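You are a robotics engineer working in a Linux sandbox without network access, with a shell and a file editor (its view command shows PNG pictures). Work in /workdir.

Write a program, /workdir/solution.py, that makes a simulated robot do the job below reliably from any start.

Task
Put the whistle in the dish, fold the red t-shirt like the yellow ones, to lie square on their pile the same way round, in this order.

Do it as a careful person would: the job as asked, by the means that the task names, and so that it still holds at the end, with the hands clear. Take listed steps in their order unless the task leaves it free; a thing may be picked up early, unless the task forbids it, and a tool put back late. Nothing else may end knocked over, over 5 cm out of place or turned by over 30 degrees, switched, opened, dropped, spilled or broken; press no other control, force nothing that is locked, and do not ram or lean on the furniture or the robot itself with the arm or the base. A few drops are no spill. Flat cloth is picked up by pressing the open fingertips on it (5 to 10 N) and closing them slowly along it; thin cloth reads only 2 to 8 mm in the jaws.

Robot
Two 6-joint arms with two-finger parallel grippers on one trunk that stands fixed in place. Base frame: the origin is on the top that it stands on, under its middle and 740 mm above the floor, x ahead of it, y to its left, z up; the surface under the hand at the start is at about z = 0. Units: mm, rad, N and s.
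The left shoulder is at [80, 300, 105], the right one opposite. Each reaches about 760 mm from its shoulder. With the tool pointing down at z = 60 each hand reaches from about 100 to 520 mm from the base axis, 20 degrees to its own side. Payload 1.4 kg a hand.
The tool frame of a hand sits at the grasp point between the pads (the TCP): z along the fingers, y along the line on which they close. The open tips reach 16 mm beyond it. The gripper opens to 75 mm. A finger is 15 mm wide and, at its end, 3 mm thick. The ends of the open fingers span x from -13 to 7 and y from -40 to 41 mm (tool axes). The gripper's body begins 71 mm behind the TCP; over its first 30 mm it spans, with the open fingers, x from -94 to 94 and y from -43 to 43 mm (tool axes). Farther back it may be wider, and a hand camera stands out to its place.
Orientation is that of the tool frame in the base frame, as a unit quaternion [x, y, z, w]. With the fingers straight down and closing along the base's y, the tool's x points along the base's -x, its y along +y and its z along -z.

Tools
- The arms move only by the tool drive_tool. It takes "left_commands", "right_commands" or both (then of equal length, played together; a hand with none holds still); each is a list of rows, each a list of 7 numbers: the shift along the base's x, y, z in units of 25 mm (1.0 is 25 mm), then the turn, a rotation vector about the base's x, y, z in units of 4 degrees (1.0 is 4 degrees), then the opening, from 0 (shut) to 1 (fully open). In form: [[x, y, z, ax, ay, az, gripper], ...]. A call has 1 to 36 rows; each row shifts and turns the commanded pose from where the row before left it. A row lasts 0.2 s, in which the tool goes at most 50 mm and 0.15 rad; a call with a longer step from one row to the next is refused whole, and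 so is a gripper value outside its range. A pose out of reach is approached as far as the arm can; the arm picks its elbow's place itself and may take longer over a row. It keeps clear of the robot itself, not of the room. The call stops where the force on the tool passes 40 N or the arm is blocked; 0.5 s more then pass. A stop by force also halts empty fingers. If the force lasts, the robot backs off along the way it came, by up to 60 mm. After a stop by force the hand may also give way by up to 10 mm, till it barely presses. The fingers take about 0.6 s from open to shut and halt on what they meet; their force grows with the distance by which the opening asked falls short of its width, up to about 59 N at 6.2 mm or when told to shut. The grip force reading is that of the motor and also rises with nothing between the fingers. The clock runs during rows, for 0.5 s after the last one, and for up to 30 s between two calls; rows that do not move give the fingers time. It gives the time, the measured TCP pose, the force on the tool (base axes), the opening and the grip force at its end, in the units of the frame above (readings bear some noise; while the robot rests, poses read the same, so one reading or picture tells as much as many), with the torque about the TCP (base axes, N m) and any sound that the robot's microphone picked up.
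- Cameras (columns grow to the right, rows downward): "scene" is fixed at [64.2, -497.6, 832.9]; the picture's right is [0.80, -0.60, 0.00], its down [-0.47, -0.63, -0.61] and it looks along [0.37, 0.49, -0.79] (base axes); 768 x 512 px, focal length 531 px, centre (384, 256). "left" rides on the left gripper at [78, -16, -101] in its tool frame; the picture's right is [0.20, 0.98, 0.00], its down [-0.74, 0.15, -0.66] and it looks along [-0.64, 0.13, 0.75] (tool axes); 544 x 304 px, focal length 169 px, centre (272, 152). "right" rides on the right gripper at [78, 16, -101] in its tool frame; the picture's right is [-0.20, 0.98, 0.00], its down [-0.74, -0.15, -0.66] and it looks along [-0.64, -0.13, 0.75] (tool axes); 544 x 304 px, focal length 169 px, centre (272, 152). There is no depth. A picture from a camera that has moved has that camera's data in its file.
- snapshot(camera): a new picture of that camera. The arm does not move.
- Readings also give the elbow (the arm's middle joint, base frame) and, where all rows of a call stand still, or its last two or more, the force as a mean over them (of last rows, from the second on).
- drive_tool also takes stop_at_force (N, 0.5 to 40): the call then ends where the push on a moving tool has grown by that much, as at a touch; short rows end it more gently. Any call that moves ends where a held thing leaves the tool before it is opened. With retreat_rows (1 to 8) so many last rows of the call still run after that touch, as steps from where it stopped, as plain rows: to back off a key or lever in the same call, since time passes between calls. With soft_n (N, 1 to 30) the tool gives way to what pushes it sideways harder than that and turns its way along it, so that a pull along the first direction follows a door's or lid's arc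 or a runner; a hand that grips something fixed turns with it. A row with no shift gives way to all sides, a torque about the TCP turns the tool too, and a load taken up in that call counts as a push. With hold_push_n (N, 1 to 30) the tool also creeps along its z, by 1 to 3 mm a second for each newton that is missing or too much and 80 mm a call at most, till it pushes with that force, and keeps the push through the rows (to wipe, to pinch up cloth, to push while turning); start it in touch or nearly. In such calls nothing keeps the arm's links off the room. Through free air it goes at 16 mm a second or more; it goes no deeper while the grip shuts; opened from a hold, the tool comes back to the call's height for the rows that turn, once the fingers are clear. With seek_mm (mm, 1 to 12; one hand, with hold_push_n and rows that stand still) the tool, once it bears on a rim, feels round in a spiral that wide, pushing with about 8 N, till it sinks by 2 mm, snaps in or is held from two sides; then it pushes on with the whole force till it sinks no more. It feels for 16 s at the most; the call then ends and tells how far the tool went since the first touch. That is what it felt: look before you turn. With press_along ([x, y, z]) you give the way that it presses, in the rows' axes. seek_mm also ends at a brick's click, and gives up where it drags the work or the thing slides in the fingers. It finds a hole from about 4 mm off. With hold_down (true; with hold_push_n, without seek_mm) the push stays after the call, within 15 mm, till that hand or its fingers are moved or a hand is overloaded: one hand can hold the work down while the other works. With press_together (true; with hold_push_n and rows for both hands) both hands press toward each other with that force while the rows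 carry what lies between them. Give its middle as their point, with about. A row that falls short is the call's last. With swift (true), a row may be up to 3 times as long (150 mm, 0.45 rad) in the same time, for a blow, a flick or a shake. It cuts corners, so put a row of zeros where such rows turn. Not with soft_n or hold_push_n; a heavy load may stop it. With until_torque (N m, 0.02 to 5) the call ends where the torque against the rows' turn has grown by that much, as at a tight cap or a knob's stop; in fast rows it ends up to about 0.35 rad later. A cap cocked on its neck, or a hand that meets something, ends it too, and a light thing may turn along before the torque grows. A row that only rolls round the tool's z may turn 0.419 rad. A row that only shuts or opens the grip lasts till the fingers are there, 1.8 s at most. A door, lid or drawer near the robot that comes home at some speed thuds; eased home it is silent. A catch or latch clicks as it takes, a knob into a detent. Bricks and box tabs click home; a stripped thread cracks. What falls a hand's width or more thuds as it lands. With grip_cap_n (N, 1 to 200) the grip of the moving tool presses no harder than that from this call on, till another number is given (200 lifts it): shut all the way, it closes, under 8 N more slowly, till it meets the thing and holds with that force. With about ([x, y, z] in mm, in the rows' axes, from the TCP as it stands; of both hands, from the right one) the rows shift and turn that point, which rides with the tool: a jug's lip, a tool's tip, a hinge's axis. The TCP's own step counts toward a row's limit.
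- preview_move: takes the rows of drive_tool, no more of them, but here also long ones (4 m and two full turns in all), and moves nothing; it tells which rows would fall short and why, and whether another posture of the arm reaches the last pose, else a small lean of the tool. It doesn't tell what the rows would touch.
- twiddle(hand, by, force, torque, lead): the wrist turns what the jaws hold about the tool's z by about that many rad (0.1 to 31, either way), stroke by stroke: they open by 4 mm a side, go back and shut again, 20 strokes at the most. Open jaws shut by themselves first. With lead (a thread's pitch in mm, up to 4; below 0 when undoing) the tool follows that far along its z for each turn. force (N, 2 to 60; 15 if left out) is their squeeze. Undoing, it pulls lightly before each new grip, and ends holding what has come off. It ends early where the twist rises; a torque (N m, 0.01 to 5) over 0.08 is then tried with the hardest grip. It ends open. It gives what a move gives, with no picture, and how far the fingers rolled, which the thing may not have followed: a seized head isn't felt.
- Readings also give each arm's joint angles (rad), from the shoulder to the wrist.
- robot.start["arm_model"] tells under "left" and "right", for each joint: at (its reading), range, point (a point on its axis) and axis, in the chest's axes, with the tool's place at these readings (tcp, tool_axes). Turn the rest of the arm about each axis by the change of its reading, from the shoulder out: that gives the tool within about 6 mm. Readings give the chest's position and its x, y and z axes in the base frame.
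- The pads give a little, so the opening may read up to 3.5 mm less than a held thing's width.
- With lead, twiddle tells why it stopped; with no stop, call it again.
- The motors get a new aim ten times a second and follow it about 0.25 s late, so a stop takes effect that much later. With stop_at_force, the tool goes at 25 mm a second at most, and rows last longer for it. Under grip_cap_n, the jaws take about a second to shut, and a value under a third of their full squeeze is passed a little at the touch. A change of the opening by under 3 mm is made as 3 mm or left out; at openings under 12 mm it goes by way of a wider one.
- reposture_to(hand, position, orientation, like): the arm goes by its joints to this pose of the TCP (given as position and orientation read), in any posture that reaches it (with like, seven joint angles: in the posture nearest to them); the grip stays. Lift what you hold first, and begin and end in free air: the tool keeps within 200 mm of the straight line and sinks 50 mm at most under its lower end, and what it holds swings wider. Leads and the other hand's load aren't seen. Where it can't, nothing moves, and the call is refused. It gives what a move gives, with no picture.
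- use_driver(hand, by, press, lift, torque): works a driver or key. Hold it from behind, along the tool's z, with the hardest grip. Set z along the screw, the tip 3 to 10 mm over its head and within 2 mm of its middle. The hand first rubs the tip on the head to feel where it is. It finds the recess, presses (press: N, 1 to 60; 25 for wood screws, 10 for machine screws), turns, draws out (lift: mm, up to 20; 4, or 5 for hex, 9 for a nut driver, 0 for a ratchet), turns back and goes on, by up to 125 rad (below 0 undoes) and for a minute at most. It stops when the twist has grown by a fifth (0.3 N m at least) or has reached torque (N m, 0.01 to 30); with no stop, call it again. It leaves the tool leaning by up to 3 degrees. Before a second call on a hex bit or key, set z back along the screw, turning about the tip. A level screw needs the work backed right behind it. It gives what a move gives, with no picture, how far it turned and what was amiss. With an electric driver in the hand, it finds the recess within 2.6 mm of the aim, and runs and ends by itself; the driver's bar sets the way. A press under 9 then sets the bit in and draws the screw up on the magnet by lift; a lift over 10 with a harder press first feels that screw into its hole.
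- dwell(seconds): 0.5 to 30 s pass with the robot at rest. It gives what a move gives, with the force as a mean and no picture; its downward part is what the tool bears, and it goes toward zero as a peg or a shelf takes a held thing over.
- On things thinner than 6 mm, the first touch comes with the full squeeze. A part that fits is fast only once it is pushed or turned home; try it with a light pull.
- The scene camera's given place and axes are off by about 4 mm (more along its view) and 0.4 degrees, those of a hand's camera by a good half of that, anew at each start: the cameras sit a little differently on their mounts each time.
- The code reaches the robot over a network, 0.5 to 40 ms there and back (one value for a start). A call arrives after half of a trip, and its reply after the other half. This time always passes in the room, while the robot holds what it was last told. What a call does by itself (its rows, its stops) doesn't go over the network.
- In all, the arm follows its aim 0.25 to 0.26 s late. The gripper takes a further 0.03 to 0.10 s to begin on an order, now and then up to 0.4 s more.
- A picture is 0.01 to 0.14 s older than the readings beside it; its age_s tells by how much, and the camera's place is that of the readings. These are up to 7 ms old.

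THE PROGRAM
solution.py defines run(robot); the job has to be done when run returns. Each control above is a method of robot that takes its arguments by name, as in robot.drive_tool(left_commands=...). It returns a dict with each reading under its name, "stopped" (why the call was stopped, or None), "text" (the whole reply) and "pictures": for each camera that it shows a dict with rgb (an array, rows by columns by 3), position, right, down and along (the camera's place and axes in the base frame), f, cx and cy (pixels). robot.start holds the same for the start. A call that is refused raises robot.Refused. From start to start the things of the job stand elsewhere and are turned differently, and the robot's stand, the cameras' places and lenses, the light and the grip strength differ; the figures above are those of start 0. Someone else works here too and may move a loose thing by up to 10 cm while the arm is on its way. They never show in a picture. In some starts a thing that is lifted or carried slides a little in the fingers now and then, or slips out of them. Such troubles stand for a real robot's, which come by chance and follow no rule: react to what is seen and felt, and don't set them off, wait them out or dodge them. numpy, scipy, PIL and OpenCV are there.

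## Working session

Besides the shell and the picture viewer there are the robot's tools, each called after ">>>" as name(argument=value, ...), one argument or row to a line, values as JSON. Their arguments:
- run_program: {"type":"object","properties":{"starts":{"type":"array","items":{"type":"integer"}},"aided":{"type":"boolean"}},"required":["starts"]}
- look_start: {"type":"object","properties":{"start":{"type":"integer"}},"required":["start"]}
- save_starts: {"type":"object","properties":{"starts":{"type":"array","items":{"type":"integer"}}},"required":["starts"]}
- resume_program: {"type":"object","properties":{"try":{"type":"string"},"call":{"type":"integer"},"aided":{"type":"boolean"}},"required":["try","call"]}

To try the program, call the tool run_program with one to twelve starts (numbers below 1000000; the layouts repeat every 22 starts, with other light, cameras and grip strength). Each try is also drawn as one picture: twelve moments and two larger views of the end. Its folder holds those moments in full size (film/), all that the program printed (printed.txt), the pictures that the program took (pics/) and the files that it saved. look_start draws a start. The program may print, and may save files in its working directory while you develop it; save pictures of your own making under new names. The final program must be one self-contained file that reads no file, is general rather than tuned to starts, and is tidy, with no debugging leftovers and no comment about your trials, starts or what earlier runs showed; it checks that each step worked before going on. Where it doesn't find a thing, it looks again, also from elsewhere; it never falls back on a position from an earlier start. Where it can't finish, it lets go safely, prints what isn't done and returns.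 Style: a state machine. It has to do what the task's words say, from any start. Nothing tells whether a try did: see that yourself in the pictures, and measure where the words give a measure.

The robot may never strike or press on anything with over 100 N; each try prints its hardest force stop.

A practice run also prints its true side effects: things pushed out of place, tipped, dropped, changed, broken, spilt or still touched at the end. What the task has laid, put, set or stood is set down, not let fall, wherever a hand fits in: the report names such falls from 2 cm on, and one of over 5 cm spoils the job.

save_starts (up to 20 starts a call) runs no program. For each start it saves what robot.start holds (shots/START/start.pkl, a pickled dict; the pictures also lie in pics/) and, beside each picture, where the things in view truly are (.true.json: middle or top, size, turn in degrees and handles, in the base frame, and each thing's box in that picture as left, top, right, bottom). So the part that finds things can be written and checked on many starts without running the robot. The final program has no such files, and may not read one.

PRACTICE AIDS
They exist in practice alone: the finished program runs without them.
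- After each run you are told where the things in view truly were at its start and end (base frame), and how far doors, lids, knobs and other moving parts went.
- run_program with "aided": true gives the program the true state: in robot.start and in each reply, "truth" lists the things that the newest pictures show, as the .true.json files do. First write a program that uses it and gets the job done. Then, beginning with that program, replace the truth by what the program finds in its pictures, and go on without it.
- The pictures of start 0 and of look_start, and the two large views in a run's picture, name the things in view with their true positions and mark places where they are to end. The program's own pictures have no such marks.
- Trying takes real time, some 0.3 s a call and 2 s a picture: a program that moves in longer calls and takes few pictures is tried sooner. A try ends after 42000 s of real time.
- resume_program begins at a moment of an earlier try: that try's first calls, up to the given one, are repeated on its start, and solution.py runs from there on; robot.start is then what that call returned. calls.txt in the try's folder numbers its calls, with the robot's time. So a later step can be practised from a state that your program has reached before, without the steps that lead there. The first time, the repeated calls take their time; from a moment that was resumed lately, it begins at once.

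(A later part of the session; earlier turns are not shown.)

```bash
cd /workdir; ls; wc -l src/*.py; cat src/base.py src/plan.py
```

```text
dev
pics
runs
shots
solution.py
src
start0
  140 src/base.py
  630 src/job.py
  168 src/motion.py
  215 src/plan.py
  212 src/shirt.py
   61 src/things.py
  221 src/vision.py
 1647 total
import contextlib
from collections import namedtuple

import cv2
import numpy as np
from scipy import ndimage, optimize
from scipy.spatial.transform import Rotation

HANDS = ("left", "right")
X, Y, UP = np.eye(3)
OPEN_MM, TIP_MM = 75.0, 16.0


def vec(*values):
    return np.array(values, float)


def at_height(point, z):
    return vec(point[0], point[1], z)


def norm(v):
    return np.linalg.norm(v, axis=-1)


def unit(v):
    return np.asarray(v, float) / max(norm(v), 1e-9)


def heading(angle):
    return np.stack([np.cos(angle), np.sin(angle), np.zeros_like(angle, float)], axis=-1)


def bearing(v):
    return np.arctan2(v[..., 1], v[..., 0])


def wrap(angle, period=2 * np.pi):
    return (angle + period / 2) % period - period / 2


def other(hand):
    return "left" if hand == "right" else "right"


def turn(rotvec):
    return Rotation.from_rotvec(rotvec).as_matrix()


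def turn_between(r0, r1):
    return Rotation.from_matrix(r1 @ r0.T).as_rotvec()


def tool_frame(azimuth, lean=0.0):
    """Fingers down, leaning toward the azimuth and closing across it."""
    angles = np.stack(np.broadcast_arrays(azimuth, np.pi - lean), axis=-1)
    return Rotation.from_euler("ZY", angles).as_matrix()


def gap(centres, radii, other_centres, other_radii):
    """Least distance between two sets of balls; leading axes are kept."""
    distances = norm(centres[..., :, None, :] - other_centres[..., None, :, :])
    return (distances - radii[:, None] - other_radii).min(axis=(-1, -2))


class Kinematics:
    """One arm: yaw, three parallel pitch joints, wrist swing and tool roll. Takes stacks of poses."""

    UPPER, FORE, WRIST, BEND = 264.0, 252.2, 74.0, 0.2402
    SHOULDER = (20.0, 105.0)
    TOOL = vec(44.0, 0.0, 166.3)
    # Balls that stand for the arm: on its base (height), on its links (link, along it, outward) and on the hand (tool frame).
    BASE_BALLS = {30: 45, 65: 45}
    LINK_BALLS = {(0, 0, 0): 50, (0, 53, 0): 45, (0, 106, 0): 42, (0, 158, 0): 42, (0, 211, 0): 44, (0, 264, 0): 52,
                  (1, 35, 45): 54, (1, 88, 41): 39, (1, 140, 26): 37, (1, 200, 12): 45, (1, 253, 0): 46,
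                  (2, 52, 63): 34, (2, 80, 69): 33, (2, 71, 0): 40}
    HAND_BALLS = {(-44, 0, -128): 33, (-54, 5, -92): 38, (-76, 22, -70): 23, (-76, -22, -70): 23, (-18, 22, -70): 23,
                  (-18, -22, -70): 23, (84, 18, -107): 20, (45, 11, -115): 14, (12, 6, -122): 14,
                  (-25, 0, -38): 28, (-3, 0, 0): 15}
    RADII = vec(*BASE_BALLS.values(), *LINK_BALLS.values(), *HAND_BALLS.values())

    def __init__(self, hand, model):
        self.sign = -1.0 if hand == "left" else 1.0
        self.base = at_height(model["point"][0], 0.0)
        limits = np.delete(np.array(model["range"]), 2, axis=0)
        limits[0] = np.sort(self.sign * limits[0])
        limits[2, 0] = self.BEND + 0.4
        limits[4] -= np.pi / 2
        self.low, self.high = limits.T

    def from_readings(self, angles):
        q = np.delete(np.array(angles, float), 2)
        q[4] -= np.pi / 2
        q[[0, 4, 5]] *= self.sign
        return q

    def links(self, q):
        """Shoulder, elbow, wrist, swing joint and TCP, and the tool's axes."""
        yaw, lift, elbow, wrist, swing, roll = np.moveaxis(q, -1, 0)
        out = heading(yaw)
        points = [self.base + self.SHOULDER[0] * out + self.SHOULDER[1] * UP]
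        pitches = (lift, lift + elbow - self.BEND, lift + elbow + wrist)
        for length, pitch in zip((self.UPPER, self.FORE, self.WRIST), pitches):
            points.append(points[-1] + length * (np.sin(pitch)[..., None] * out + np.cos(pitch)[..., None] * UP))
        axes = (turn(yaw[..., None] * UP)
                @ Rotation.from_euler("YXZ", np.stack([pitches[2], swing, roll], axis=-1)).as_matrix())
        return points + [points[-1] + axes @ self.TOOL], axes

    def forward(self, q):
        points, axes = self.links(q)
        return points[-1], axes

    def inverse(self, position, axes):
        """Joint angles for a pose, and their least margin to the limits (< 0: out of reach)."""
        swing = position - axes @ self.TOOL - self.base
        yaw = bearing(swing)
        out = np.einsum("...i,...ij->...j", heading(yaw), axes)
        side = np.einsum("...i,...ij->...j", heading(yaw + np.pi / 2), axes)
        pitch = wrap(np.arctan2(out[..., 2], axes[..., 2, 2]) - 0.75 * np.pi) + 0.75 * np.pi
        r = norm(swing[..., :2]) - self.SHOULDER[0] - self.WRIST * np.sin(pitch)
        z = swing[..., 2] - self.SHOULDER[1] - self.WRIST * np.cos(pitch)
        cosine = (r * r + z * z - self.UPPER ** 2 - self.FORE ** 2) / (2 * self.UPPER * self.FORE)
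        elbow = np.arccos(np.clip(cosine, -1, 1))
        lift = np.arctan2(r, z) - np.arctan2(self.FORE * np.sin(elbow), self.UPPER + self.FORE * np.cos(elbow))
        q = np.stack([yaw, lift, elbow + self.BEND, pitch - lift - elbow - self.BEND,
                      -np.arcsin(np.clip(side[..., 2], -1, 1)), np.arctan2(side[..., 0], side[..., 1])], axis=-1)
        margin = np.minimum(q - self.low, self.high - q).min(axis=-1) - np.maximum(cosine - 1, 0)
        return q, np.minimum(margin, norm(swing[..., :2]) / 300)

    def azimuth(self, position):
        return bearing(position - self.base)

    def balls(self, q):
        """Centres of balls of RADII that stand for the arm, from its base to the fingertips."""
        points, axes = self.links(q)
        ways = [(b - a) / norm(b - a)[..., None] for a, b in zip(points, points[1:4])]
        backs = [np.cross(way, heading(q[..., 0] + np.pi / 2)) for way in ways]
        return np.stack([0 * points[0] + self.base + z * UP for z in self.BASE_BALLS]
                        + [points[k] + along * ways[k] + out * backs[k] for k, along, out in self.LINK_BALLS]
                        + [points[-1] + axes @ vec(x, self.sign * y, z) for x, y, z in self.HAND_BALLS], axis=-2)


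class Stuck(Exception):
    """A step could not be planned or did not work."""


class Pose(namedtuple("Pose", "position axes grip")):
    @classmethod
    def from_tip(cls, tip, axes, grip):
        return cls(tip - TIP_MM * axes[..., 2], axes, grip)

    @property
    def tip(self):
        return self.position + TIP_MM * self.axes[..., 2]


Shortlist = namedtuple("Shortlist", "index costs joints balls")
Grasp = namedtuple("Grasp", "pose follow azimuth bearing")


def flip_roll(run_bearing, direction):
    """How far a hand has to roll to follow an edge that it has taken when that is turned over in this direction."""
    return 2 * wrap(bearing(direction) - run_bearing)


class Block(namedtuple("Block", "centre yaw half top")):
    """An upright box on the table; half holds half of its length, which runs along yaw, and of its width."""

    def local(self, points):
        return (points - self.centre) @ turn(self.yaw * UP)

    def holds(self, points, margin=0.0):
        return (np.abs(self.local(points)[..., :2]) < self.half + margin).all(axis=-1)

    def corners(self):
        return self.centre + np.array([(1, 1, 0), (-1, 1, 0), (-1, -1, 0), (1, -1, 0)]) * vec(*self.half, 0) @ turn(-self.yaw * UP)


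class Spot(namedtuple("Spot", "point bearing play run tilts lean", defaults=(0 * X,))):
    """Where to take cloth. One fingertip runs along the table to the point, in the direction of the
    bearing (give or take play), while the other one stands on the cloth. The tool takes one of the tilts,
    the first if it can, so that the running finger stays down however thick the cloth is. Across the run,
    the fingers should point along lean, by as many radians as it is long."""

    @classmethod
    def pinch(cls, point, bearing=0.0, play=np.pi):
        return cls(point, bearing, play, 17.0, (0.0,))

    @classmethod
    def edge(cls, point, bearing, play=0.5, tilt=0.0):
        return cls(point, bearing, play, 39.0, (tilt, tilt / 2, 0.0) if tilt else (0.0,))


class Planner:
    """Picks tool orientations that are in reach and keep the arms clear of the room and of each other."""

    RADII = Kinematics.RADII
    TILTS = np.concatenate([np.zeros((1, 3))] + [
        np.radians(size) * heading(np.linspace(0, 2 * np.pi, min(3 + size // 2, 24), endpoint=False))
        for size in range(7, 100, 7)])
    TURNS = (turn(TILTS)[:, None] @ turn(np.outer((0, -0.4, 0.4), UP))).reshape(-1, 3, 3)
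    TURN_COSTS = (norm(TILTS)[:, None] ** 2 + vec(0, 0.12, 0.12)).ravel()
    LEAST_RADIUS = ((120, 200, 280, 480), (92, 117, 141, 200))
    TRUNK = [Block(vec(0, 0, 0), 0.0, vec(25, 25), 900.0), Block(vec(0, 0, 0), 0.0, vec(45, 45), 130.0)]

    def __init__(self, model):
        self.kin = {h: Kinematics(h, model[h]) for h in HANDS}
        self.body = self.TRUNK + [Block(kin.base, 0.0, vec(38, 102), 68.0) for kin in self.kin.values()]
        self.blocks = []
        self.errors = dict.fromkeys(HANDS, 0)

    def balls(self, hand, joints):
        return self.kin[hand].balls(joints) + self.errors[hand]

    def clearance(self, balls):
        """Least distance of an arm, fingers aside, from the table, the blocks and its own base."""
        centres, radii = balls[..., 6:-2, :], self.RADII[6:-2]
        distances = [centres[..., 2]]
        for block in self.body + self.blocks:
            distances.append(norm(np.maximum(np.abs(block.local(centres)) - vec(*block.half, block.top), 0)))
        return np.minimum((np.min(distances, axis=0) - radii).min(axis=-1),
                          gap(balls[..., 13:, :], self.RADII[13:], balls[..., :6, :], self.RADII[:6]))

    def crowding(self, balls, other_balls):
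        """A cost for the two arms coming close."""
        distance = gap(balls[..., 2:, :], self.RADII[2:], other_balls[..., 2:, :], self.RADII[2:])
        return np.maximum(35 - distance, 0) / 11

    def risk(self, rows):
        """The worst cost for closeness along rows of poses of both hands; over 3 means a touch."""
        balls = [self.balls(h, kin.inverse(*(np.array([row[h][k] for row in rows]) for k in (0, 1)))[0])
                 for h, kin in self.kin.items()]
        return max(self.crowding(*balls).max(), *((12 - self.clearance(b).min()) / 8 for b in balls), 0)

    def shortlist(self, hand, positions, axes, costs, count=180):
        """The cheapest of the candidate poses that suit one arm alone."""
        kin = self.kin[hand]
        joints, margin = kin.inverse(positions, axes)
        index = np.flatnonzero(margin > 0.05)
        if len(index) == 0:
            raise Stuck("a place is out of reach")
        index = index[np.argsort(costs[index])][:3 * count]
        balls = self.balls(hand, joints[index])
        costs = costs[index] + np.maximum(18 - self.clearance(balls), 0) / 10
        order = np.argsort(costs)[:count]
        return Shortlist(index[order], costs[order], joints[index[order]], balls[order])

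    def pair(self, lists):
        """The cheapest entry of each hand's shortlist such that the arms stay apart, and the cost."""
        if len(lists) == 1:
            return {h: found.index[0] for h, found in lists.items()}, min(f.costs[0] for f in lists.values())
        left, right = lists["left"], lists["right"]
        best = (np.inf, 0, 0)
        for i, cost in enumerate(left.costs):
            if cost + right.costs[0] >= best[0]:
                break
            costs = cost + right.costs + self.crowding(right.balls, left.balls[i])
            best = min(best, (costs.min(), i, costs.argmin()))
        return {"left": left.index[best[1]], "right": right.index[best[2]]}, best[0]

    def grasps(self, spots, goals, swing=0.0, over=None):
        """How each hand takes its spot, and the cost. On the hands' way to their goals the cloth is to
        swing round the vertical by so much and, if over gives a direction, to be turned over."""
        lists, found = {}, {}
        for hand, spot in spots.items():
            kin = self.kin[hand]
            tilt, lean, off, flip = (a.ravel() for a in np.meshgrid(
                spot.tilts, np.radians(np.arange(-32, 49, 8)), np.linspace(-1, 1, 7) * min(spot.play, 1.35),
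                (-np.pi / 2, np.pi / 2)))
            own = kin.azimuth(spot.point)
            ahead, azimuth = heading(spot.bearing + off), own + wrap(spot.bearing + off + flip - own)
            last = azimuth + swing + (0 if over is None else flip_roll(spot.bearing + off, over))
            axes = turn(np.cross(ahead, UP) * tilt[:, None]) @ tool_frame(azimuth, lean)
            grip = max(0.45, (spot.run + 2) / OPEN_MM)
            to_lead = axes[:, :, 1] * np.sign(flip)[:, None] * (grip * OPEN_MM / 2 + 1)
            positions = spot.point + 4 * UP - spot.run * ahead - TIP_MM * axes[:, :, 2] - to_lead
            costs = (1.8 * (spot.tilts[0] - tilt) + 2 * (lean - heading(azimuth) @ spot.lean) ** 2
                     + 0.2 * np.abs(off) / spot.play + 0.05 * (azimuth - own) ** 2
                     + np.clip(np.abs(last - kin.azimuth(goals[hand])) - 1.7, 0, 1.5)
                     + 2.0 * (over is not None) * (np.abs(azimuth - own) > 2.05)
                     + 9.0 * (kin.inverse(positions, axes)[1] < 0.05) + (kin.inverse(positions + 45 * UP, axes)[1] < 0.03))
            follow = (spot.run * ahead + to_lead) * vec(1, 1, 0)
            lists[hand] = self.shortlist(hand, positions + follow, axes, costs)
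            found[hand] = (positions, axes, grip, follow, azimuth, spot.bearing + off)
        picks, cost = self.pair(lists)
        result = {}
        for hand, k in picks.items():
            positions, axes, grip, *rest = found[hand]
            result[hand] = Grasp(Pose(positions[k], axes[k], grip), *(values[k] for values in rest))
        return result, cost

    def corrected(self, hand, grasp, shift, twist):
        """A grasp shifted, and turned by as much of a rotation vector as the arm can reach."""
        position = grasp.pose.position + shift
        for share in (1, 0.7, 0.4, 0):
            axes = turn(share * twist) @ grasp.pose.axes
            if all(self.kin[hand].inverse(position + step, axes)[1] > 0 for step in (20 * UP, grasp.follow)):
                break
        return grasp._replace(pose=Pose(position, axes, grasp.pose.grip))

    def astride(self, hand, point, yaw, now, like=None):
        """Tool axes that close across the yaw at a point, the same way round as now if that will do:
        as upright as can be, or leaning like the given ones."""
        flip, lean, tilt = (a.ravel() for a in np.meshgrid((0, np.pi), np.radians(np.arange(-40, 41, 4)),
                                                           np.radians(np.arange(-28, 29, 4))))
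        axes = turn(heading(yaw) * tilt[:, None]) @ tool_frame(yaw + flip, lean)
        costs = norm((axes[:, 2] - (-UP if like is None else like[2])) * vec(1, 3, 0))
        costs += 2.0 * (self.kin[hand].inverse(point + 40 * UP, axes)[1] < 0.05) + 0.15 * (axes[:, :, 1] @ now[:, 1] < 0)
        return axes[self.shortlist(hand, point, axes, costs).index[0]]

    def within_reach(self, hand, tip, room=0):
        """A place for the fingertips, shifted along x as far as the arm needs."""
        x, y, z = tip - self.kin[hand].base
        near, far = (np.interp(z, *self.LEAST_RADIUS) + room) ** 2 - y * y, 710 ** 2 - y * y - (z - 105) ** 2
        return tip + X * (np.clip(x, np.sqrt(max(near, 0)), np.sqrt(max(far, 100 ** 2))) - x)

    def easy(self, hand, position, azimuth, tip=0):
        """Fingers down and tipped by a rotation vector, leaning outward the more the higher they are."""
        own = self.kin[hand].azimuth(position)
        lean = np.interp(position[2], (140, 470), (0, 1.25)) * heading(own - np.pi / 2)
        room = norm((position - self.kin[hand].base)[:2]) - np.interp(position[2], *self.LEAST_RADIUS)
        roll = np.interp(room, (0, 30), (0.95, 1.9))
        return turn(lean + tip) @ tool_frame(own + np.clip(azimuth - own, -roll, roll))

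    def track(self, start, stops, hinges=None):
        """Poses with the fingertips at the stops and near their axes, with small steps of the joints between.
        For each stop, hinges may give a direction in the tool and the one in the room that it should keep to."""
        def turned(pose, turns):
            return Pose.from_tip(pose.tip, turns @ pose.axes, pose.grip)

        def costs(hand, k):
            if hinges is None:
                return self.TURN_COSTS
            own, wanted = hinges[k][hand]
            return 0.4 * self.TURN_COSTS + 4 * norm(self.TURNS @ stops[k][hand].axes @ own - wanted) ** 2

        chosen, tracks = {}, {}
        lists = {h: [self.shortlist(h, *turned(stop[h], self.TURNS)[:2], costs(h, k)) for k, stop in enumerate(stops)]
                 for h in start}
        for hand in list(start) * len(start):
            joints, totals, links = self.kin[hand].inverse(*start[hand][:2])[0][None], np.zeros(1), []
            balls, others = [self.balls(hand, joints)] + [found.balls for found in lists[hand]], tracks.get(other(hand))
            for k, found in enumerate(lists[hand]):
                strides = ((found.joints[:, None] - joints) ** 2).sum(axis=-1)
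                steps = totals + 1.5 * strides + 4 * np.minimum(strides, 1) ** 2
                links.append(steps.argmin(axis=1))
                totals, joints = steps.min(axis=1) + found.costs, found.joints
                if others:
                    totals += np.maximum(self.crowding(found.balls, others[k + 1]),
                                         self.crowding((found.balls + balls[k][links[k]]) / 2, (others[k + 1] + others[k]) / 2))
            picks = [totals.argmin()]
            for link in links[::-1]:
                picks.insert(0, link[picks[0]])
            chosen[hand], tracks[hand] = picks[1:], [b[pick] for b, pick in zip(balls, picks)]
        return [{h: turned(stop[h], self.TURNS[lists[h][k].index[chosen[h][k]]]) for h in start} for k, stop in enumerate(stops)]
```

```bash
cd /workdir; cat src/motion.py
```

```text
# Joint angles from which the hand cameras overlook the table: the first pair suits the shirt, the second the pile and the dish.
LOOKOUTS = ({"left": vec(0.19, 0.05, 0.91, 1.38, 0.93, -1.7), "right": vec(-1.25, -0.16, 1.25, 1.38, -0.39, 1.66)},
            {"left": vec(0.45, 0.08, 1.05, 1.32, 0.63, -1.65), "right": vec(-0.13, -0.16, 1.49, 1.32, -0.68, 1.43)},
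            {"left": vec(-0.3, -0.2, 1.1, 1.38, 0.5, -1.5), "right": vec(-1.6, -0.3, 1.3, 1.38, -0.2, 1.6)},
            {"left": vec(-0.04, -0.18, 1.1, 1.33, -0.15, 1.65), "right": vec(-0.26, -0.23, 1.18, 1.31, 0.09, 1.72)})
LEFT_CAMERA = vec(78, -16, -101)


class Arms:
    """Plays paths of tool poses on both arms and keeps the newest readings."""

    LINE, QUICK = (48.0, 0.14), (100.0, 0.3)

    def __init__(self, robot):
        self.robot = robot
        self.readings = robot.start
        self.plan = Planner(robot.start["arm_model"])
        self.kin = self.plan.kin
        self.grip = {h: min(self.width(h) / OPEN_MM, 1.0) for h in HANDS}
        self.aim = {h: self.pose(h) for h in HANDS}

    def read(self, hand, name):
        return np.array(self.readings[f"{hand}_{name}"], float)

    def width(self, hand):
        return float(self.read(hand, "gripper_width"))

    def pose(self, hand):
        axes = Rotation.from_quat(self.read(hand, "orientation")).as_matrix()
        return Pose(self.read(hand, "position"), axes, self.grip[hand])

    def joints(self, hand):
        return self.kin[hand].from_readings(self.read(hand, "joint angles"))

    def path(self, goals, start=None, pace=LINE, by_joints=False):
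        """Rows of poses that take the hands to their goals together."""
        start = start or self.aim

        def poses(hand, count):
            a, b, kin = start[hand], goals[hand], self.kin[hand]
            shares = np.arange(count + 1) / count
            if by_joints:
                qa, qb = kin.inverse(*a[:2])[0], kin.inverse(*b[:2])[0]
                return [Pose(*kin.forward(qa + (qb - qa) * s), b.grip) for s in shares]
            swing = turn_between(a.axes, b.axes)
            return [Pose(a.position + (b.position - a.position) * s, turn(swing * s) @ a.axes, b.grip)
                    for s in shares]

        count = 1
        while True:
            tracks = {h: poses(h, count) for h in goals}
            excess = max(max(norm(b.position - a.position) / pace[0],
                             norm(turn_between(a.axes, b.axes)) / pace[1])
                         for track in tracks.values() for a, b in zip(track, track[1:]))
            if excess <= 1:
                return [{h: tracks[h][k] for h in goals} for k in range(1, count + 1)]
            count = max(count + 1, int(count * excess))

    def through(self, stops, start=None, **how):
        """One path through several sets of goals."""
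        rows = []
        for goals in stops:
            rows += self.path(goals, rows[-1] if rows else start, **how)
        return rows

    def commands(self, rows, start):
        result = {}
        for hand in rows[0]:
            track = [start[hand]] + [row[hand] for row in rows]
            result[f"{hand}_commands"] = [
                [*map(float, (b.position - a.position) / 25),
                 *map(float, np.degrees(turn_between(a.axes, b.axes)) / 4), float(b.grip)]
                for a, b in zip(track, track[1:])]
        return result

    def settle(self, hands, sunk=0.0):
        """Take the measured poses as the ones aimed at, or as lying so far over them."""
        self.aim.update(self.shifted(hands, -sunk * UP))

    def play(self, rows, slack=45.0, **options):
        for first in range(0, len(rows), 36):
            part = rows[first:first + 36]
            commands = self.commands(part, self.aim)
            steps = np.abs(np.concatenate(list(commands.values())))
            long = norm(steps[:, :3]).max() > 1.98 or norm(steps[:, 3:6]).max() > 2.1
            self.readings = self.robot.drive_tool(**commands, **options, **({"swift": True} if long else {}))
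            self.aim.update(part[-1])
            self.grip.update({h: p.grip for h, p in part[-1].items()})
            short = any(norm(self.pose(h).position - p.position) > slack for h, p in part[-1].items())
            if self.readings["stopped"] or short:
                self.settle(part[-1])
                raise Stuck(self.readings["stopped"] or "a hand fell short of its goal")

    def move(self, *stops, **how):
        self.play(self.through(stops, **how))

    def arrive(self, goals):
        """Make up for what the soft joints have left the hands short of their goals."""
        for _ in range(2):
            misses = {h: goal.tip - self.pose(h).tip for h, goal in goals.items()}
            if max(map(norm, misses.values())) > 4:
                self.play(self.path({h: self.aim[h]._replace(position=self.aim[h].position + np.clip(0.9 * miss, -14, 14))
                                     for h, miss in misses.items()}, pace=(8, 0.14)), slack=80)

    def shifted(self, hands, shift, grip=None):
        poses = {h: self.pose(h) for h in hands}
        return {h: Pose(p.position + shift, p.axes, p.grip if grip is None else grip) for h, p in poses.items()}

    def parked(self, hand):
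        return Pose(*self.kin[hand].forward(LOOKOUTS[0][hand]), self.grip[hand])

    def travel(self, *stops):
        """Through free air by the joints: both arms together or, where that is safer, one after the other."""
        alone = {h: [{h: stop[h]} for stop in stops] for h in stops[0]}
        routes, costed = [[stops]], []
        for h in alone if len(alone) == 2 else ():
            routes += [[alone[h], alone[other(h)]], [[{h: self.parked(h)}], alone[other(h)], alone[h]]]
        for route in routes:
            legs, rows = [], [self.aim]
            for leg in route:
                legs.append(self.through(leg, rows[-1], pace=self.QUICK, by_joints=True))
                rows += [{**rows[-1], **row} for row in legs[-1]]
            costed.append((self.plan.risk(rows) + 0.4 * len(route), legs))
        for leg in min(costed, key=lambda entry: entry[0])[1]:
            self.play(leg)
        self.settle(alone)

    def hover(self, poses, height, descent=90):
        """Bring the hands to so far over these poses, from above."""
        self.travel(*self.plan.track(poses, [{h: p._replace(position=p.position + z * UP) for h, p in poses.items()}
                                             for z in sorted({height, height + descent})])[::-1])

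    def take(self, grasps):
        """Set the fingertips down and close them along the table."""
        down, press = {h: g.pose for h, g in grasps.items()}, dict(hold_push_n=6, press_along=[0, 0, -1], grip_cap_n=200)
        rows = self.path({h: p._replace(position=p.position + 22 * UP) for h, p in down.items()}, pace=(25, 0.14))
        self.play(rows + self.path(down, rows[-1], pace=(8.1, 0.14)), slack=50)
        rows = [{h: Pose(down[h].position + shut * (g.follow + g.pose.axes[:, 0]), down[h].axes, g.pose.grip * (1 - shut))
                 for h, g in grasps.items()} for shut in [0] * 7 + [0.25, 0.5, 0.75, 1, 1]]
        try:
            self.play(rows, slack=70, **press)
        except Stuck:
            if "left the tool" not in str(self.readings["stopped"]):
                raise
            self.play([self.shifted(grasps, 0, 0.0)] * 4, **press)
        self.settle(grasps, 12.0)
        self.check_hold(grasps)

    def check_hold(self, hands):
        if min(self.width(h) for h in hands) < 0.75:
            raise Stuck("a hand is empty")

    def release(self, hands, grip=0.3, brushes=()):
        """Open a little, draw the fingers out along their length or brush the cloth's edge flat with them, and rise."""
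        start = {h: self.aim[h]._replace(grip=grip) for h in hands}
        rows = [{h: p._replace(position=p.position - 0.6 * k * p.axes[:, 2]) for h, p in start.items()} for k in (1, 2, 3, 4)]
        away = {h: 38 * brushes[h] + 9 * UP if h in brushes else -30 * p.axes[:, 2] for h, p in start.items()}
        stops = self.plan.track(start, [{h: p._replace(position=p.position + away[h] + up * UP + self.outward(h, p) * share)
                                         for h, p in start.items()} for up, share in ((0, 0.4), (55, 1))])
        self.play(rows + self.through(stops, rows[-1], pace=(30, 0.2), by_joints=True), slack=80)
        self.settle(hands)

    def outward(self, hand, pose):
        """The shift that takes a hand out of the cramped ring round its arm's base."""
        reach = (pose.position - self.kin[hand].base) * vec(1, 1, 0)
        return unit(reach) * max(160 - norm(reach), 0)
```

```bash
cd /workdir; sed -n 1,320p src/job.py
```

```text
FOLD_U = 84.0
MISSES = Grid((-40, -40), (41, 41), 2.5).points.reshape(-1, 3)

# A way to hang the shirt from two spots and lay it out again. length: between the hands, at most;
# drop: how far it hangs down; flap: what the left hand turns over at the end.
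Lay = namedtuple("Lay", "name spots length drop flap", defaults=(0,))


def pair(left, right):
    return {"left": left, "right": right}


def mirrored(point, origin, normal):
    return point - 2 * normal * ((point - origin) @ normal)


class Job:
    """The state machine. Each state is a method that returns the name of the next one."""

    def __init__(self, robot):
        self.robot = robot
        self.arms = Arms(robot)
        self.plan = self.arms.plan
        self.eyes = Eyes(self.arms)
        self.pile = self.dish = self.whistle = self.held = self.cloth = self.fit = self.choice = None
        self.front = 0.0
        self.history = []
        self.failures = 0
        self.whistle_done = self.shirt_done = False

    def run(self):
        state = "survey"
        for _ in range(MAX_STATES):
            log("STATE", state)
            try:
                state = getattr(self, state)()
            except (Stuck, self.robot.Refused) as trouble:
                log("TROUBLE", trouble, where())
                self.failures += 1
                state = self.recover()
            if state == "done" or self.failures > 10:
                break
        self.let_go()
        with contextlib.suppress(Stuck, self.robot.Refused):
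            self.arms.travel({h: self.arms.parked(h) for h in HANDS})
        if not self.whistle_done:
            print("Not done: the whistle is not in the dish.")
        if not self.shirt_done:
            print("Not done: the red t-shirt does not lie neatly folded on the pile.")

    def recover(self):
        if self.held and self.arms.width("left") > 10 and self.failures < 6:
            return "place_whistle"
        self.let_go()
        return "inspect" if self.whistle_done else "find_whistle" if self.pile else "survey"

    # ---- Looking

    def look(self, lookout=0):
        self.arms.travel({h: Pose(*self.arms.kin[h].forward(q), 0.0 if h == "left" and self.held else 0.3)
                          for h, q in LOOKOUTS[lookout].items()})
        pictures = []
        for camera in ("scene",) + HANDS:
            pictures.append(self.eyes.picture(camera))
            self.eyes.learn(pictures[-1])
        return pictures

    def look_at_pile(self):
        """Pictures from straight over two opposite corners of the pile, where its height does not shift its edges."""
        arms, pictures = self.arms, []
        for lookout, corner in zip(LOOKOUTS[1:3], self.pile.corners()[::2]):
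            axes = arms.kin["left"].forward(lookout["left"])[1]
            goal = pair(Pose(at_height(corner, 460) - axes @ LEFT_CAMERA, axes, 0.3), arms.parked("right"))
            arms.travel(*self.plan.track(goal, [goal]))
            pictures.append(self.eyes.picture("left"))
        return pictures

    def table(self):
        return TABLE.points[..., 0] < self.front - 12

    def free_table(self):
        """The table beside the pile, as far as the left hand reaches."""
        return self.table() & ~self.pile.holds(TABLE.points, 16) & (norm(TABLE.points - self.plan.kin["left"].base) < 700)

    def around(self, thing):
        return self.free_table() & (norm(TABLE.points - thing.centre) < 190)

    def search(self, find, area, pictures):
        """Find a thing, with more pictures from other places where need be."""
        thing = find(pictures, area) or find(pictures[1:], area)
        for lookout in (3, 2, 0):
            if thing is None:
                more = self.look(lookout)
                pictures = pictures + more
                thing = find(pictures, area) or find(more, area) or find(more[1:], area)
        if thing is None:
            raise Stuck("a thing is not in sight")
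        return thing

    def keep_off(self):
        self.plan.blocks = [self.pile._replace(half=self.pile.half + 12, top=PILE_TOP + 5), self.dish]

    def left_limit(self):
        """How far to the left the shirt may be spread."""
        return min(self.pile.corners()[:, 1].min() - 45, self.dish.corners()[:, 1].min() - 25, 60)

    def survey(self):
        self.eyes.learn(self.eyes.picture("scene"))
        pictures = self.look(0) + self.look(1)
        self.front = front_edge(pictures)
        self.pile = self.search(find_pile, self.table(), pictures)
        log("pile", self.pile, "front", self.front, variant(self))
        return "find_whistle"

    # ---- Moving

    def reading(self, hand, point):
        """What the hand's position reads when it truly is at this point."""
        return point - self.eyes.error(hand, point)

    def stop(self, points, azimuths, leans=None, room=0):
        """Poses with the shut fingertips at these points."""
        tips = {h: self.plan.within_reach(h, self.reading(h, p), room) for h, p in points.items()}
        return {h: Pose.from_tip(p, self.plan.easy(h, p, azimuths[h], (leans or {}).get(h, 0)), 0.0) for h, p in tips.items()}

    def rehearse(self, poses):
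        """Hover over poses that the hands are to reach later, to see how far off their readings are there."""
        self.arms.hover({h: p._replace(grip=0.3) for h, p in poses.items()}, 45)
        for hand in poses:
            picture = self.eyes.picture(hand)
            log("  rehearse", hand, picture.trust, self.eyes.error(hand, self.arms.pose(hand).position))

    def lower(self, hands):
        """Bring what these hands hold down to the table, clear of the pile and the dish."""
        start = {h: self.arms.aim[h] for h in hands}
        points = {h: at_height(self.whistle.centre, 6) if self.held else at_height(p.tip, 25) for h, p in start.items()}
        if not self.held:
            shift = Y * max(max(p[1] for p in points.values()) - self.left_limit() + 60, 0)
            points = {h: p - shift for h, p in points.items()}
        azimuths = {h: self.arms.joints(h)[0] - self.arms.joints(h)[5] for h in hands}
        above = {h: at_height(p, max(start[h].tip[2] * 0.8, 100)) for h, p in points.items()}
        self.arms.move(*self.plan.track(start, [self.stop(above, azimuths), self.stop(points, azimuths)]), by_joints=True)

    def height(self, hand):
        """How far the fingertips are over the table or the pile."""
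        tip = self.arms.aim[hand].tip
        return tip[2] - (PILE_TOP if self.pile and self.pile.holds(tip, 20) else 0)

    def let_go(self):
        """Lower what the hands may hold, open them and lift them clear."""
        arms = self.arms
        for hands in (HANDS, ["right"], ["left"]):
            arms.settle(hands)
            holding = [h for h in hands if arms.grip[h] == 0 and arms.width(h) > 1 and self.height(h) > 75]
            with contextlib.suppress(Stuck, self.robot.Refused):
                if holding:
                    self.lower(holding)
            busy = [h for h in hands if arms.grip[h] == 0 or self.height(h) < 65]
            with contextlib.suppress(Stuck, self.robot.Refused):
                if busy:
                    arms.release(busy, 0.45)
        self.held = None

    # ---- The whistle

    def astride(self, point, thing):
        return self.plan.astride("left", point, thing.yaw, self.arms.pose("left").axes, self.held and self.held.axes)

    def close_look(self, find, thing, grip, distance):
        """Hover by a thing with the left hand until its camera shows the thing where it was expected."""
        for _ in range(4):
            point = self.reading("left", thing.centre) + 24 * UP
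            axes = self.astride(point, thing)
            self.arms.hover({"left": Pose(point - axes @ vec(18, 0, distance), axes, grip)}, 0, 50)
            area, pictures = self.around(thing), [self.eyes.picture("left")]
            found = find(pictures, area) or find(pictures + [self.eyes.picture("scene")], area)
            log("close", thing, found)
            if found and norm(found.centre - thing.centre) < 25 and abs(wrap(found.yaw - thing.yaw, np.pi)) < 0.35:
                return found
            before, thing = thing, found or self.search(find, self.free_table(), self.look(1))
            if not found and norm(thing.centre - before.centre) < 12:
                return thing
        raise Stuck("a thing does not stay put")

    def touch_down(self, thing, z, grip):
        """Lower the left hand over a thing to this height, and on until it touches."""
        arms = self.arms
        point = thing.centre - self.eyes.error("left", arms.pose("left").position) + z * UP
        pose = Pose(point, self.astride(point, thing), grip)
        arms.hover({"left": pose}, 42, 50)
        arms.move({"left": pose._replace(position=point + 24 * UP)}, pace=(10, 0.14))
        arms.arrive({"left": arms.aim["left"]})
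        arms.move({"left": arms.aim["left"]._replace(position=arms.aim["left"].position - 19 * UP)}, pace=(10, 0.14))
        arms.play([{"left": arms.aim["left"]}] * 7, hold_push_n=3, press_along=[0, 0, -1])
        arms.settle(["left"], 6.0)

    def find_whistle(self):
        pictures = self.look(1)
        self.dish = self.search(find_dish, self.free_table(), pictures)
        self.whistle = self.search(find_whistle, self.free_table(), pictures)
        self.keep_off()
        log("whistle", self.whistle, "dish", self.dish)
        self.whistle_done = self.dish.holds(self.whistle.centre, -14)
        if not self.whistle_done:
            return "pick_whistle"
        self.failures = 0
        return "done" if self.shirt_done else "inspect"

    def pick_whistle(self):
        arms = self.arms
        self.whistle = self.close_look(find_whistle, self.whistle, 0.78, 95)
        self.touch_down(self.whistle, 16, 0.78)
        arms.move(arms.shifted(["left"], 3 * UP))
        arms.play([{"left": arms.aim["left"]._replace(grip=0.0)}], grip_cap_n=20)
        if not 10 < arms.width("left") < 30:
            arms.release(["left"], 0.65)
            raise Stuck("the whistle is not in the jaws")
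        self.held = arms.pose("left")
        arms.move(arms.shifted(["left"], 35 * UP), pace=(20, 0.14))
        return "place_whistle"

    def place_whistle(self):
        self.dish = self.close_look(find_dish, self.dish, 0.0, 150)
        self.arms.check_hold(["left"])
        self.touch_down(self.dish, self.held.position[2] + 4, 0.0)
        self.held = None
        self.arms.release(["left"], 0.42)
        return "find_whistle"

    # ---- Spreading the shirt

    def inspect(self):
        """Look at the shirt and choose the next step."""
        last = self.history[-1] if self.history and self.failures < 3 else None
        pictures = self.look(0)
        self.cloth = Cloth(View(pictures, 6))
        for lookout in (1, 2):
            if self.cloth.hidden > (0.02 if last in ("first side", "second side", "half") else 0.08):
                pictures += self.look(lookout)
                self.cloth = Cloth(View(pictures, 6))
        stacked = self.pile.holds(self.cloth.centre, 40)
        if not stacked:
            self.pile = find_pile(pictures, self.table()) or self.pile
        self.dish = find_dish(pictures, self.around(self.dish)) or self.dish
        self.keep_off()
        self.fit = max((Fit(self.cloth, shape) for shape in SHAPES), key=lambda fit: fit.score)
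        dump(self, pictures)
        if last == "half" and stacked:
            self.did("stack")
            return "check_pile"
        if last in ("second side", "half") and self.squared(214, 22, 205):
            return "stack"
        if last in ("first side", "second side") and self.squared(425, 30, 203):
            return "fold_in_half"
        if last == "first side" and self.half_folded():
            return "fold_second_side"
        if len(self.history) >= (LAST_RETRY if stacked else MAX_ACTIONS) or late(self, stacked):
            return "done"
        for self.choice in self.lays(last):
            if self.can_lay(self.choice):
                return "lay"
        return "drag_out"

    def did(self, name):
        self.history.append(name)
        self.failures = 0
        return "inspect"

    def spot(self, edge, inward=None, depth=27, **how):
        inward = self.cloth.inward(edge) if inward is None else inward
        return Spot.edge(edge + (depth + 4 * (self.failures % 3)) * inward, bearing(inward), **how)

    def corner(self, place, outward):
        """The spot for the cloth's corner near a place of the fitted shape."""
        return self.spot(self.cloth.extreme(self.fit.rotation @ unit((*outward, 0)), self.fit.place(vec(*place, 0))))

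    def edge(self, place):
        return self.spot(self.cloth.nearest_edge(self.fit.place(vec(*place, 0))))

    def hem_corner(self):
        """The spot for the far hem corner, taken from the side."""
        return self.spot(self.cloth.nearest_edge(self.fit.place(vec(150, -24, 0))), -self.fit.rotation[:, 0], 24,
                         play=0.3, tilt=0.08)

    def lays(self, last):
        """Ways to go on from how the shirt lies, the best first."""
        fit, cloth = self.fit, self.cloth
        shape = fit.shape if fit.score > (0.25 if last == "sleeves" else 0.42) and last else None
        twice = self.history[-2:] == [last] * 2
        if shape is SIDEWAYS and cloth.face_up and fit.score > 0.8 - 0.03 * self.history[-10:].count("diagonal"):
            hem, shoulder = self.hem_corner(), Spot.pinch(fit.place(vec(FOLD_U, -378, 0)), bearing(fit.rotation[:, 0]), 0.3)
            yield Lay("first side", pair(hem, shoulder), (hem.point - shoulder.point) @ fit.rotation[:, 1] + 2, 340, 132)
        if shape is SIDEWAYS and ("diagonal" in self.history[-2:] if cloth.face_up else fit.score > 0.77 or not twice):
            for place in ((82, -412), (110, -397)):
                yield Lay("side", pair(self.corner((150, 0), (1, 1)), self.edge(place)), 385, 350)
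        if shape is SIDEWAYS:
            yield Lay("diagonal", pair(self.corner((-125, 0), (-1, 1)), self.corner((248, -310), (1, -0.2))), 480, 295)
        if shape is HEM_LEFT:
            for place in ((268, -295), (255, -325), (240, -355)):
                yield Lay("side", pair(self.corner((0, 0), (-0.3, 1)), self.edge(place)), 390, 345)
        if shape is BY_SLEEVES:
            yield Lay("diagonal", pair(self.corner((335, 150), (1, 1)), self.corner((0, -238), (-0.2, -1))), 480, 295)
        if last == "ends" or (shape is HEM_RIGHT and last != "sleeves"):
            tips = cloth.extreme(unit((-0.4, 1, 0))), cloth.extreme(unit((1, -0.3 if shape is HEM_RIGHT else 0.25, 0)))
            if norm(tips[0] - tips[1]) > 300:
                yield Lay("sleeves", pair(*map(self.spot, tips)), 480, 355)
        if last == "drag":
            tips = cloth.ends()
            if norm(tips[0] - tips[1]) > (410 if twice else 450):
                yield Lay("ends", pair(*map(self.spot, tips)), 480, 330)

    def lay_ends(self, lay, length):
        """Where the hands come down."""
        y = min(self.left_limit() - 30, -25 if lay.flap else np.inf)
        x = 60 + np.sqrt(max(120 ** 2 - (y - length + 300) ** 2, (88 if lay.flap else 68) ** 2))
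        return pair(vec(x - 0.25 * lay.flap, y, 14 + 0.3 * lay.flap), vec(x, y - length, 14))

    def lay_tops(self, lay, ends, x):
```

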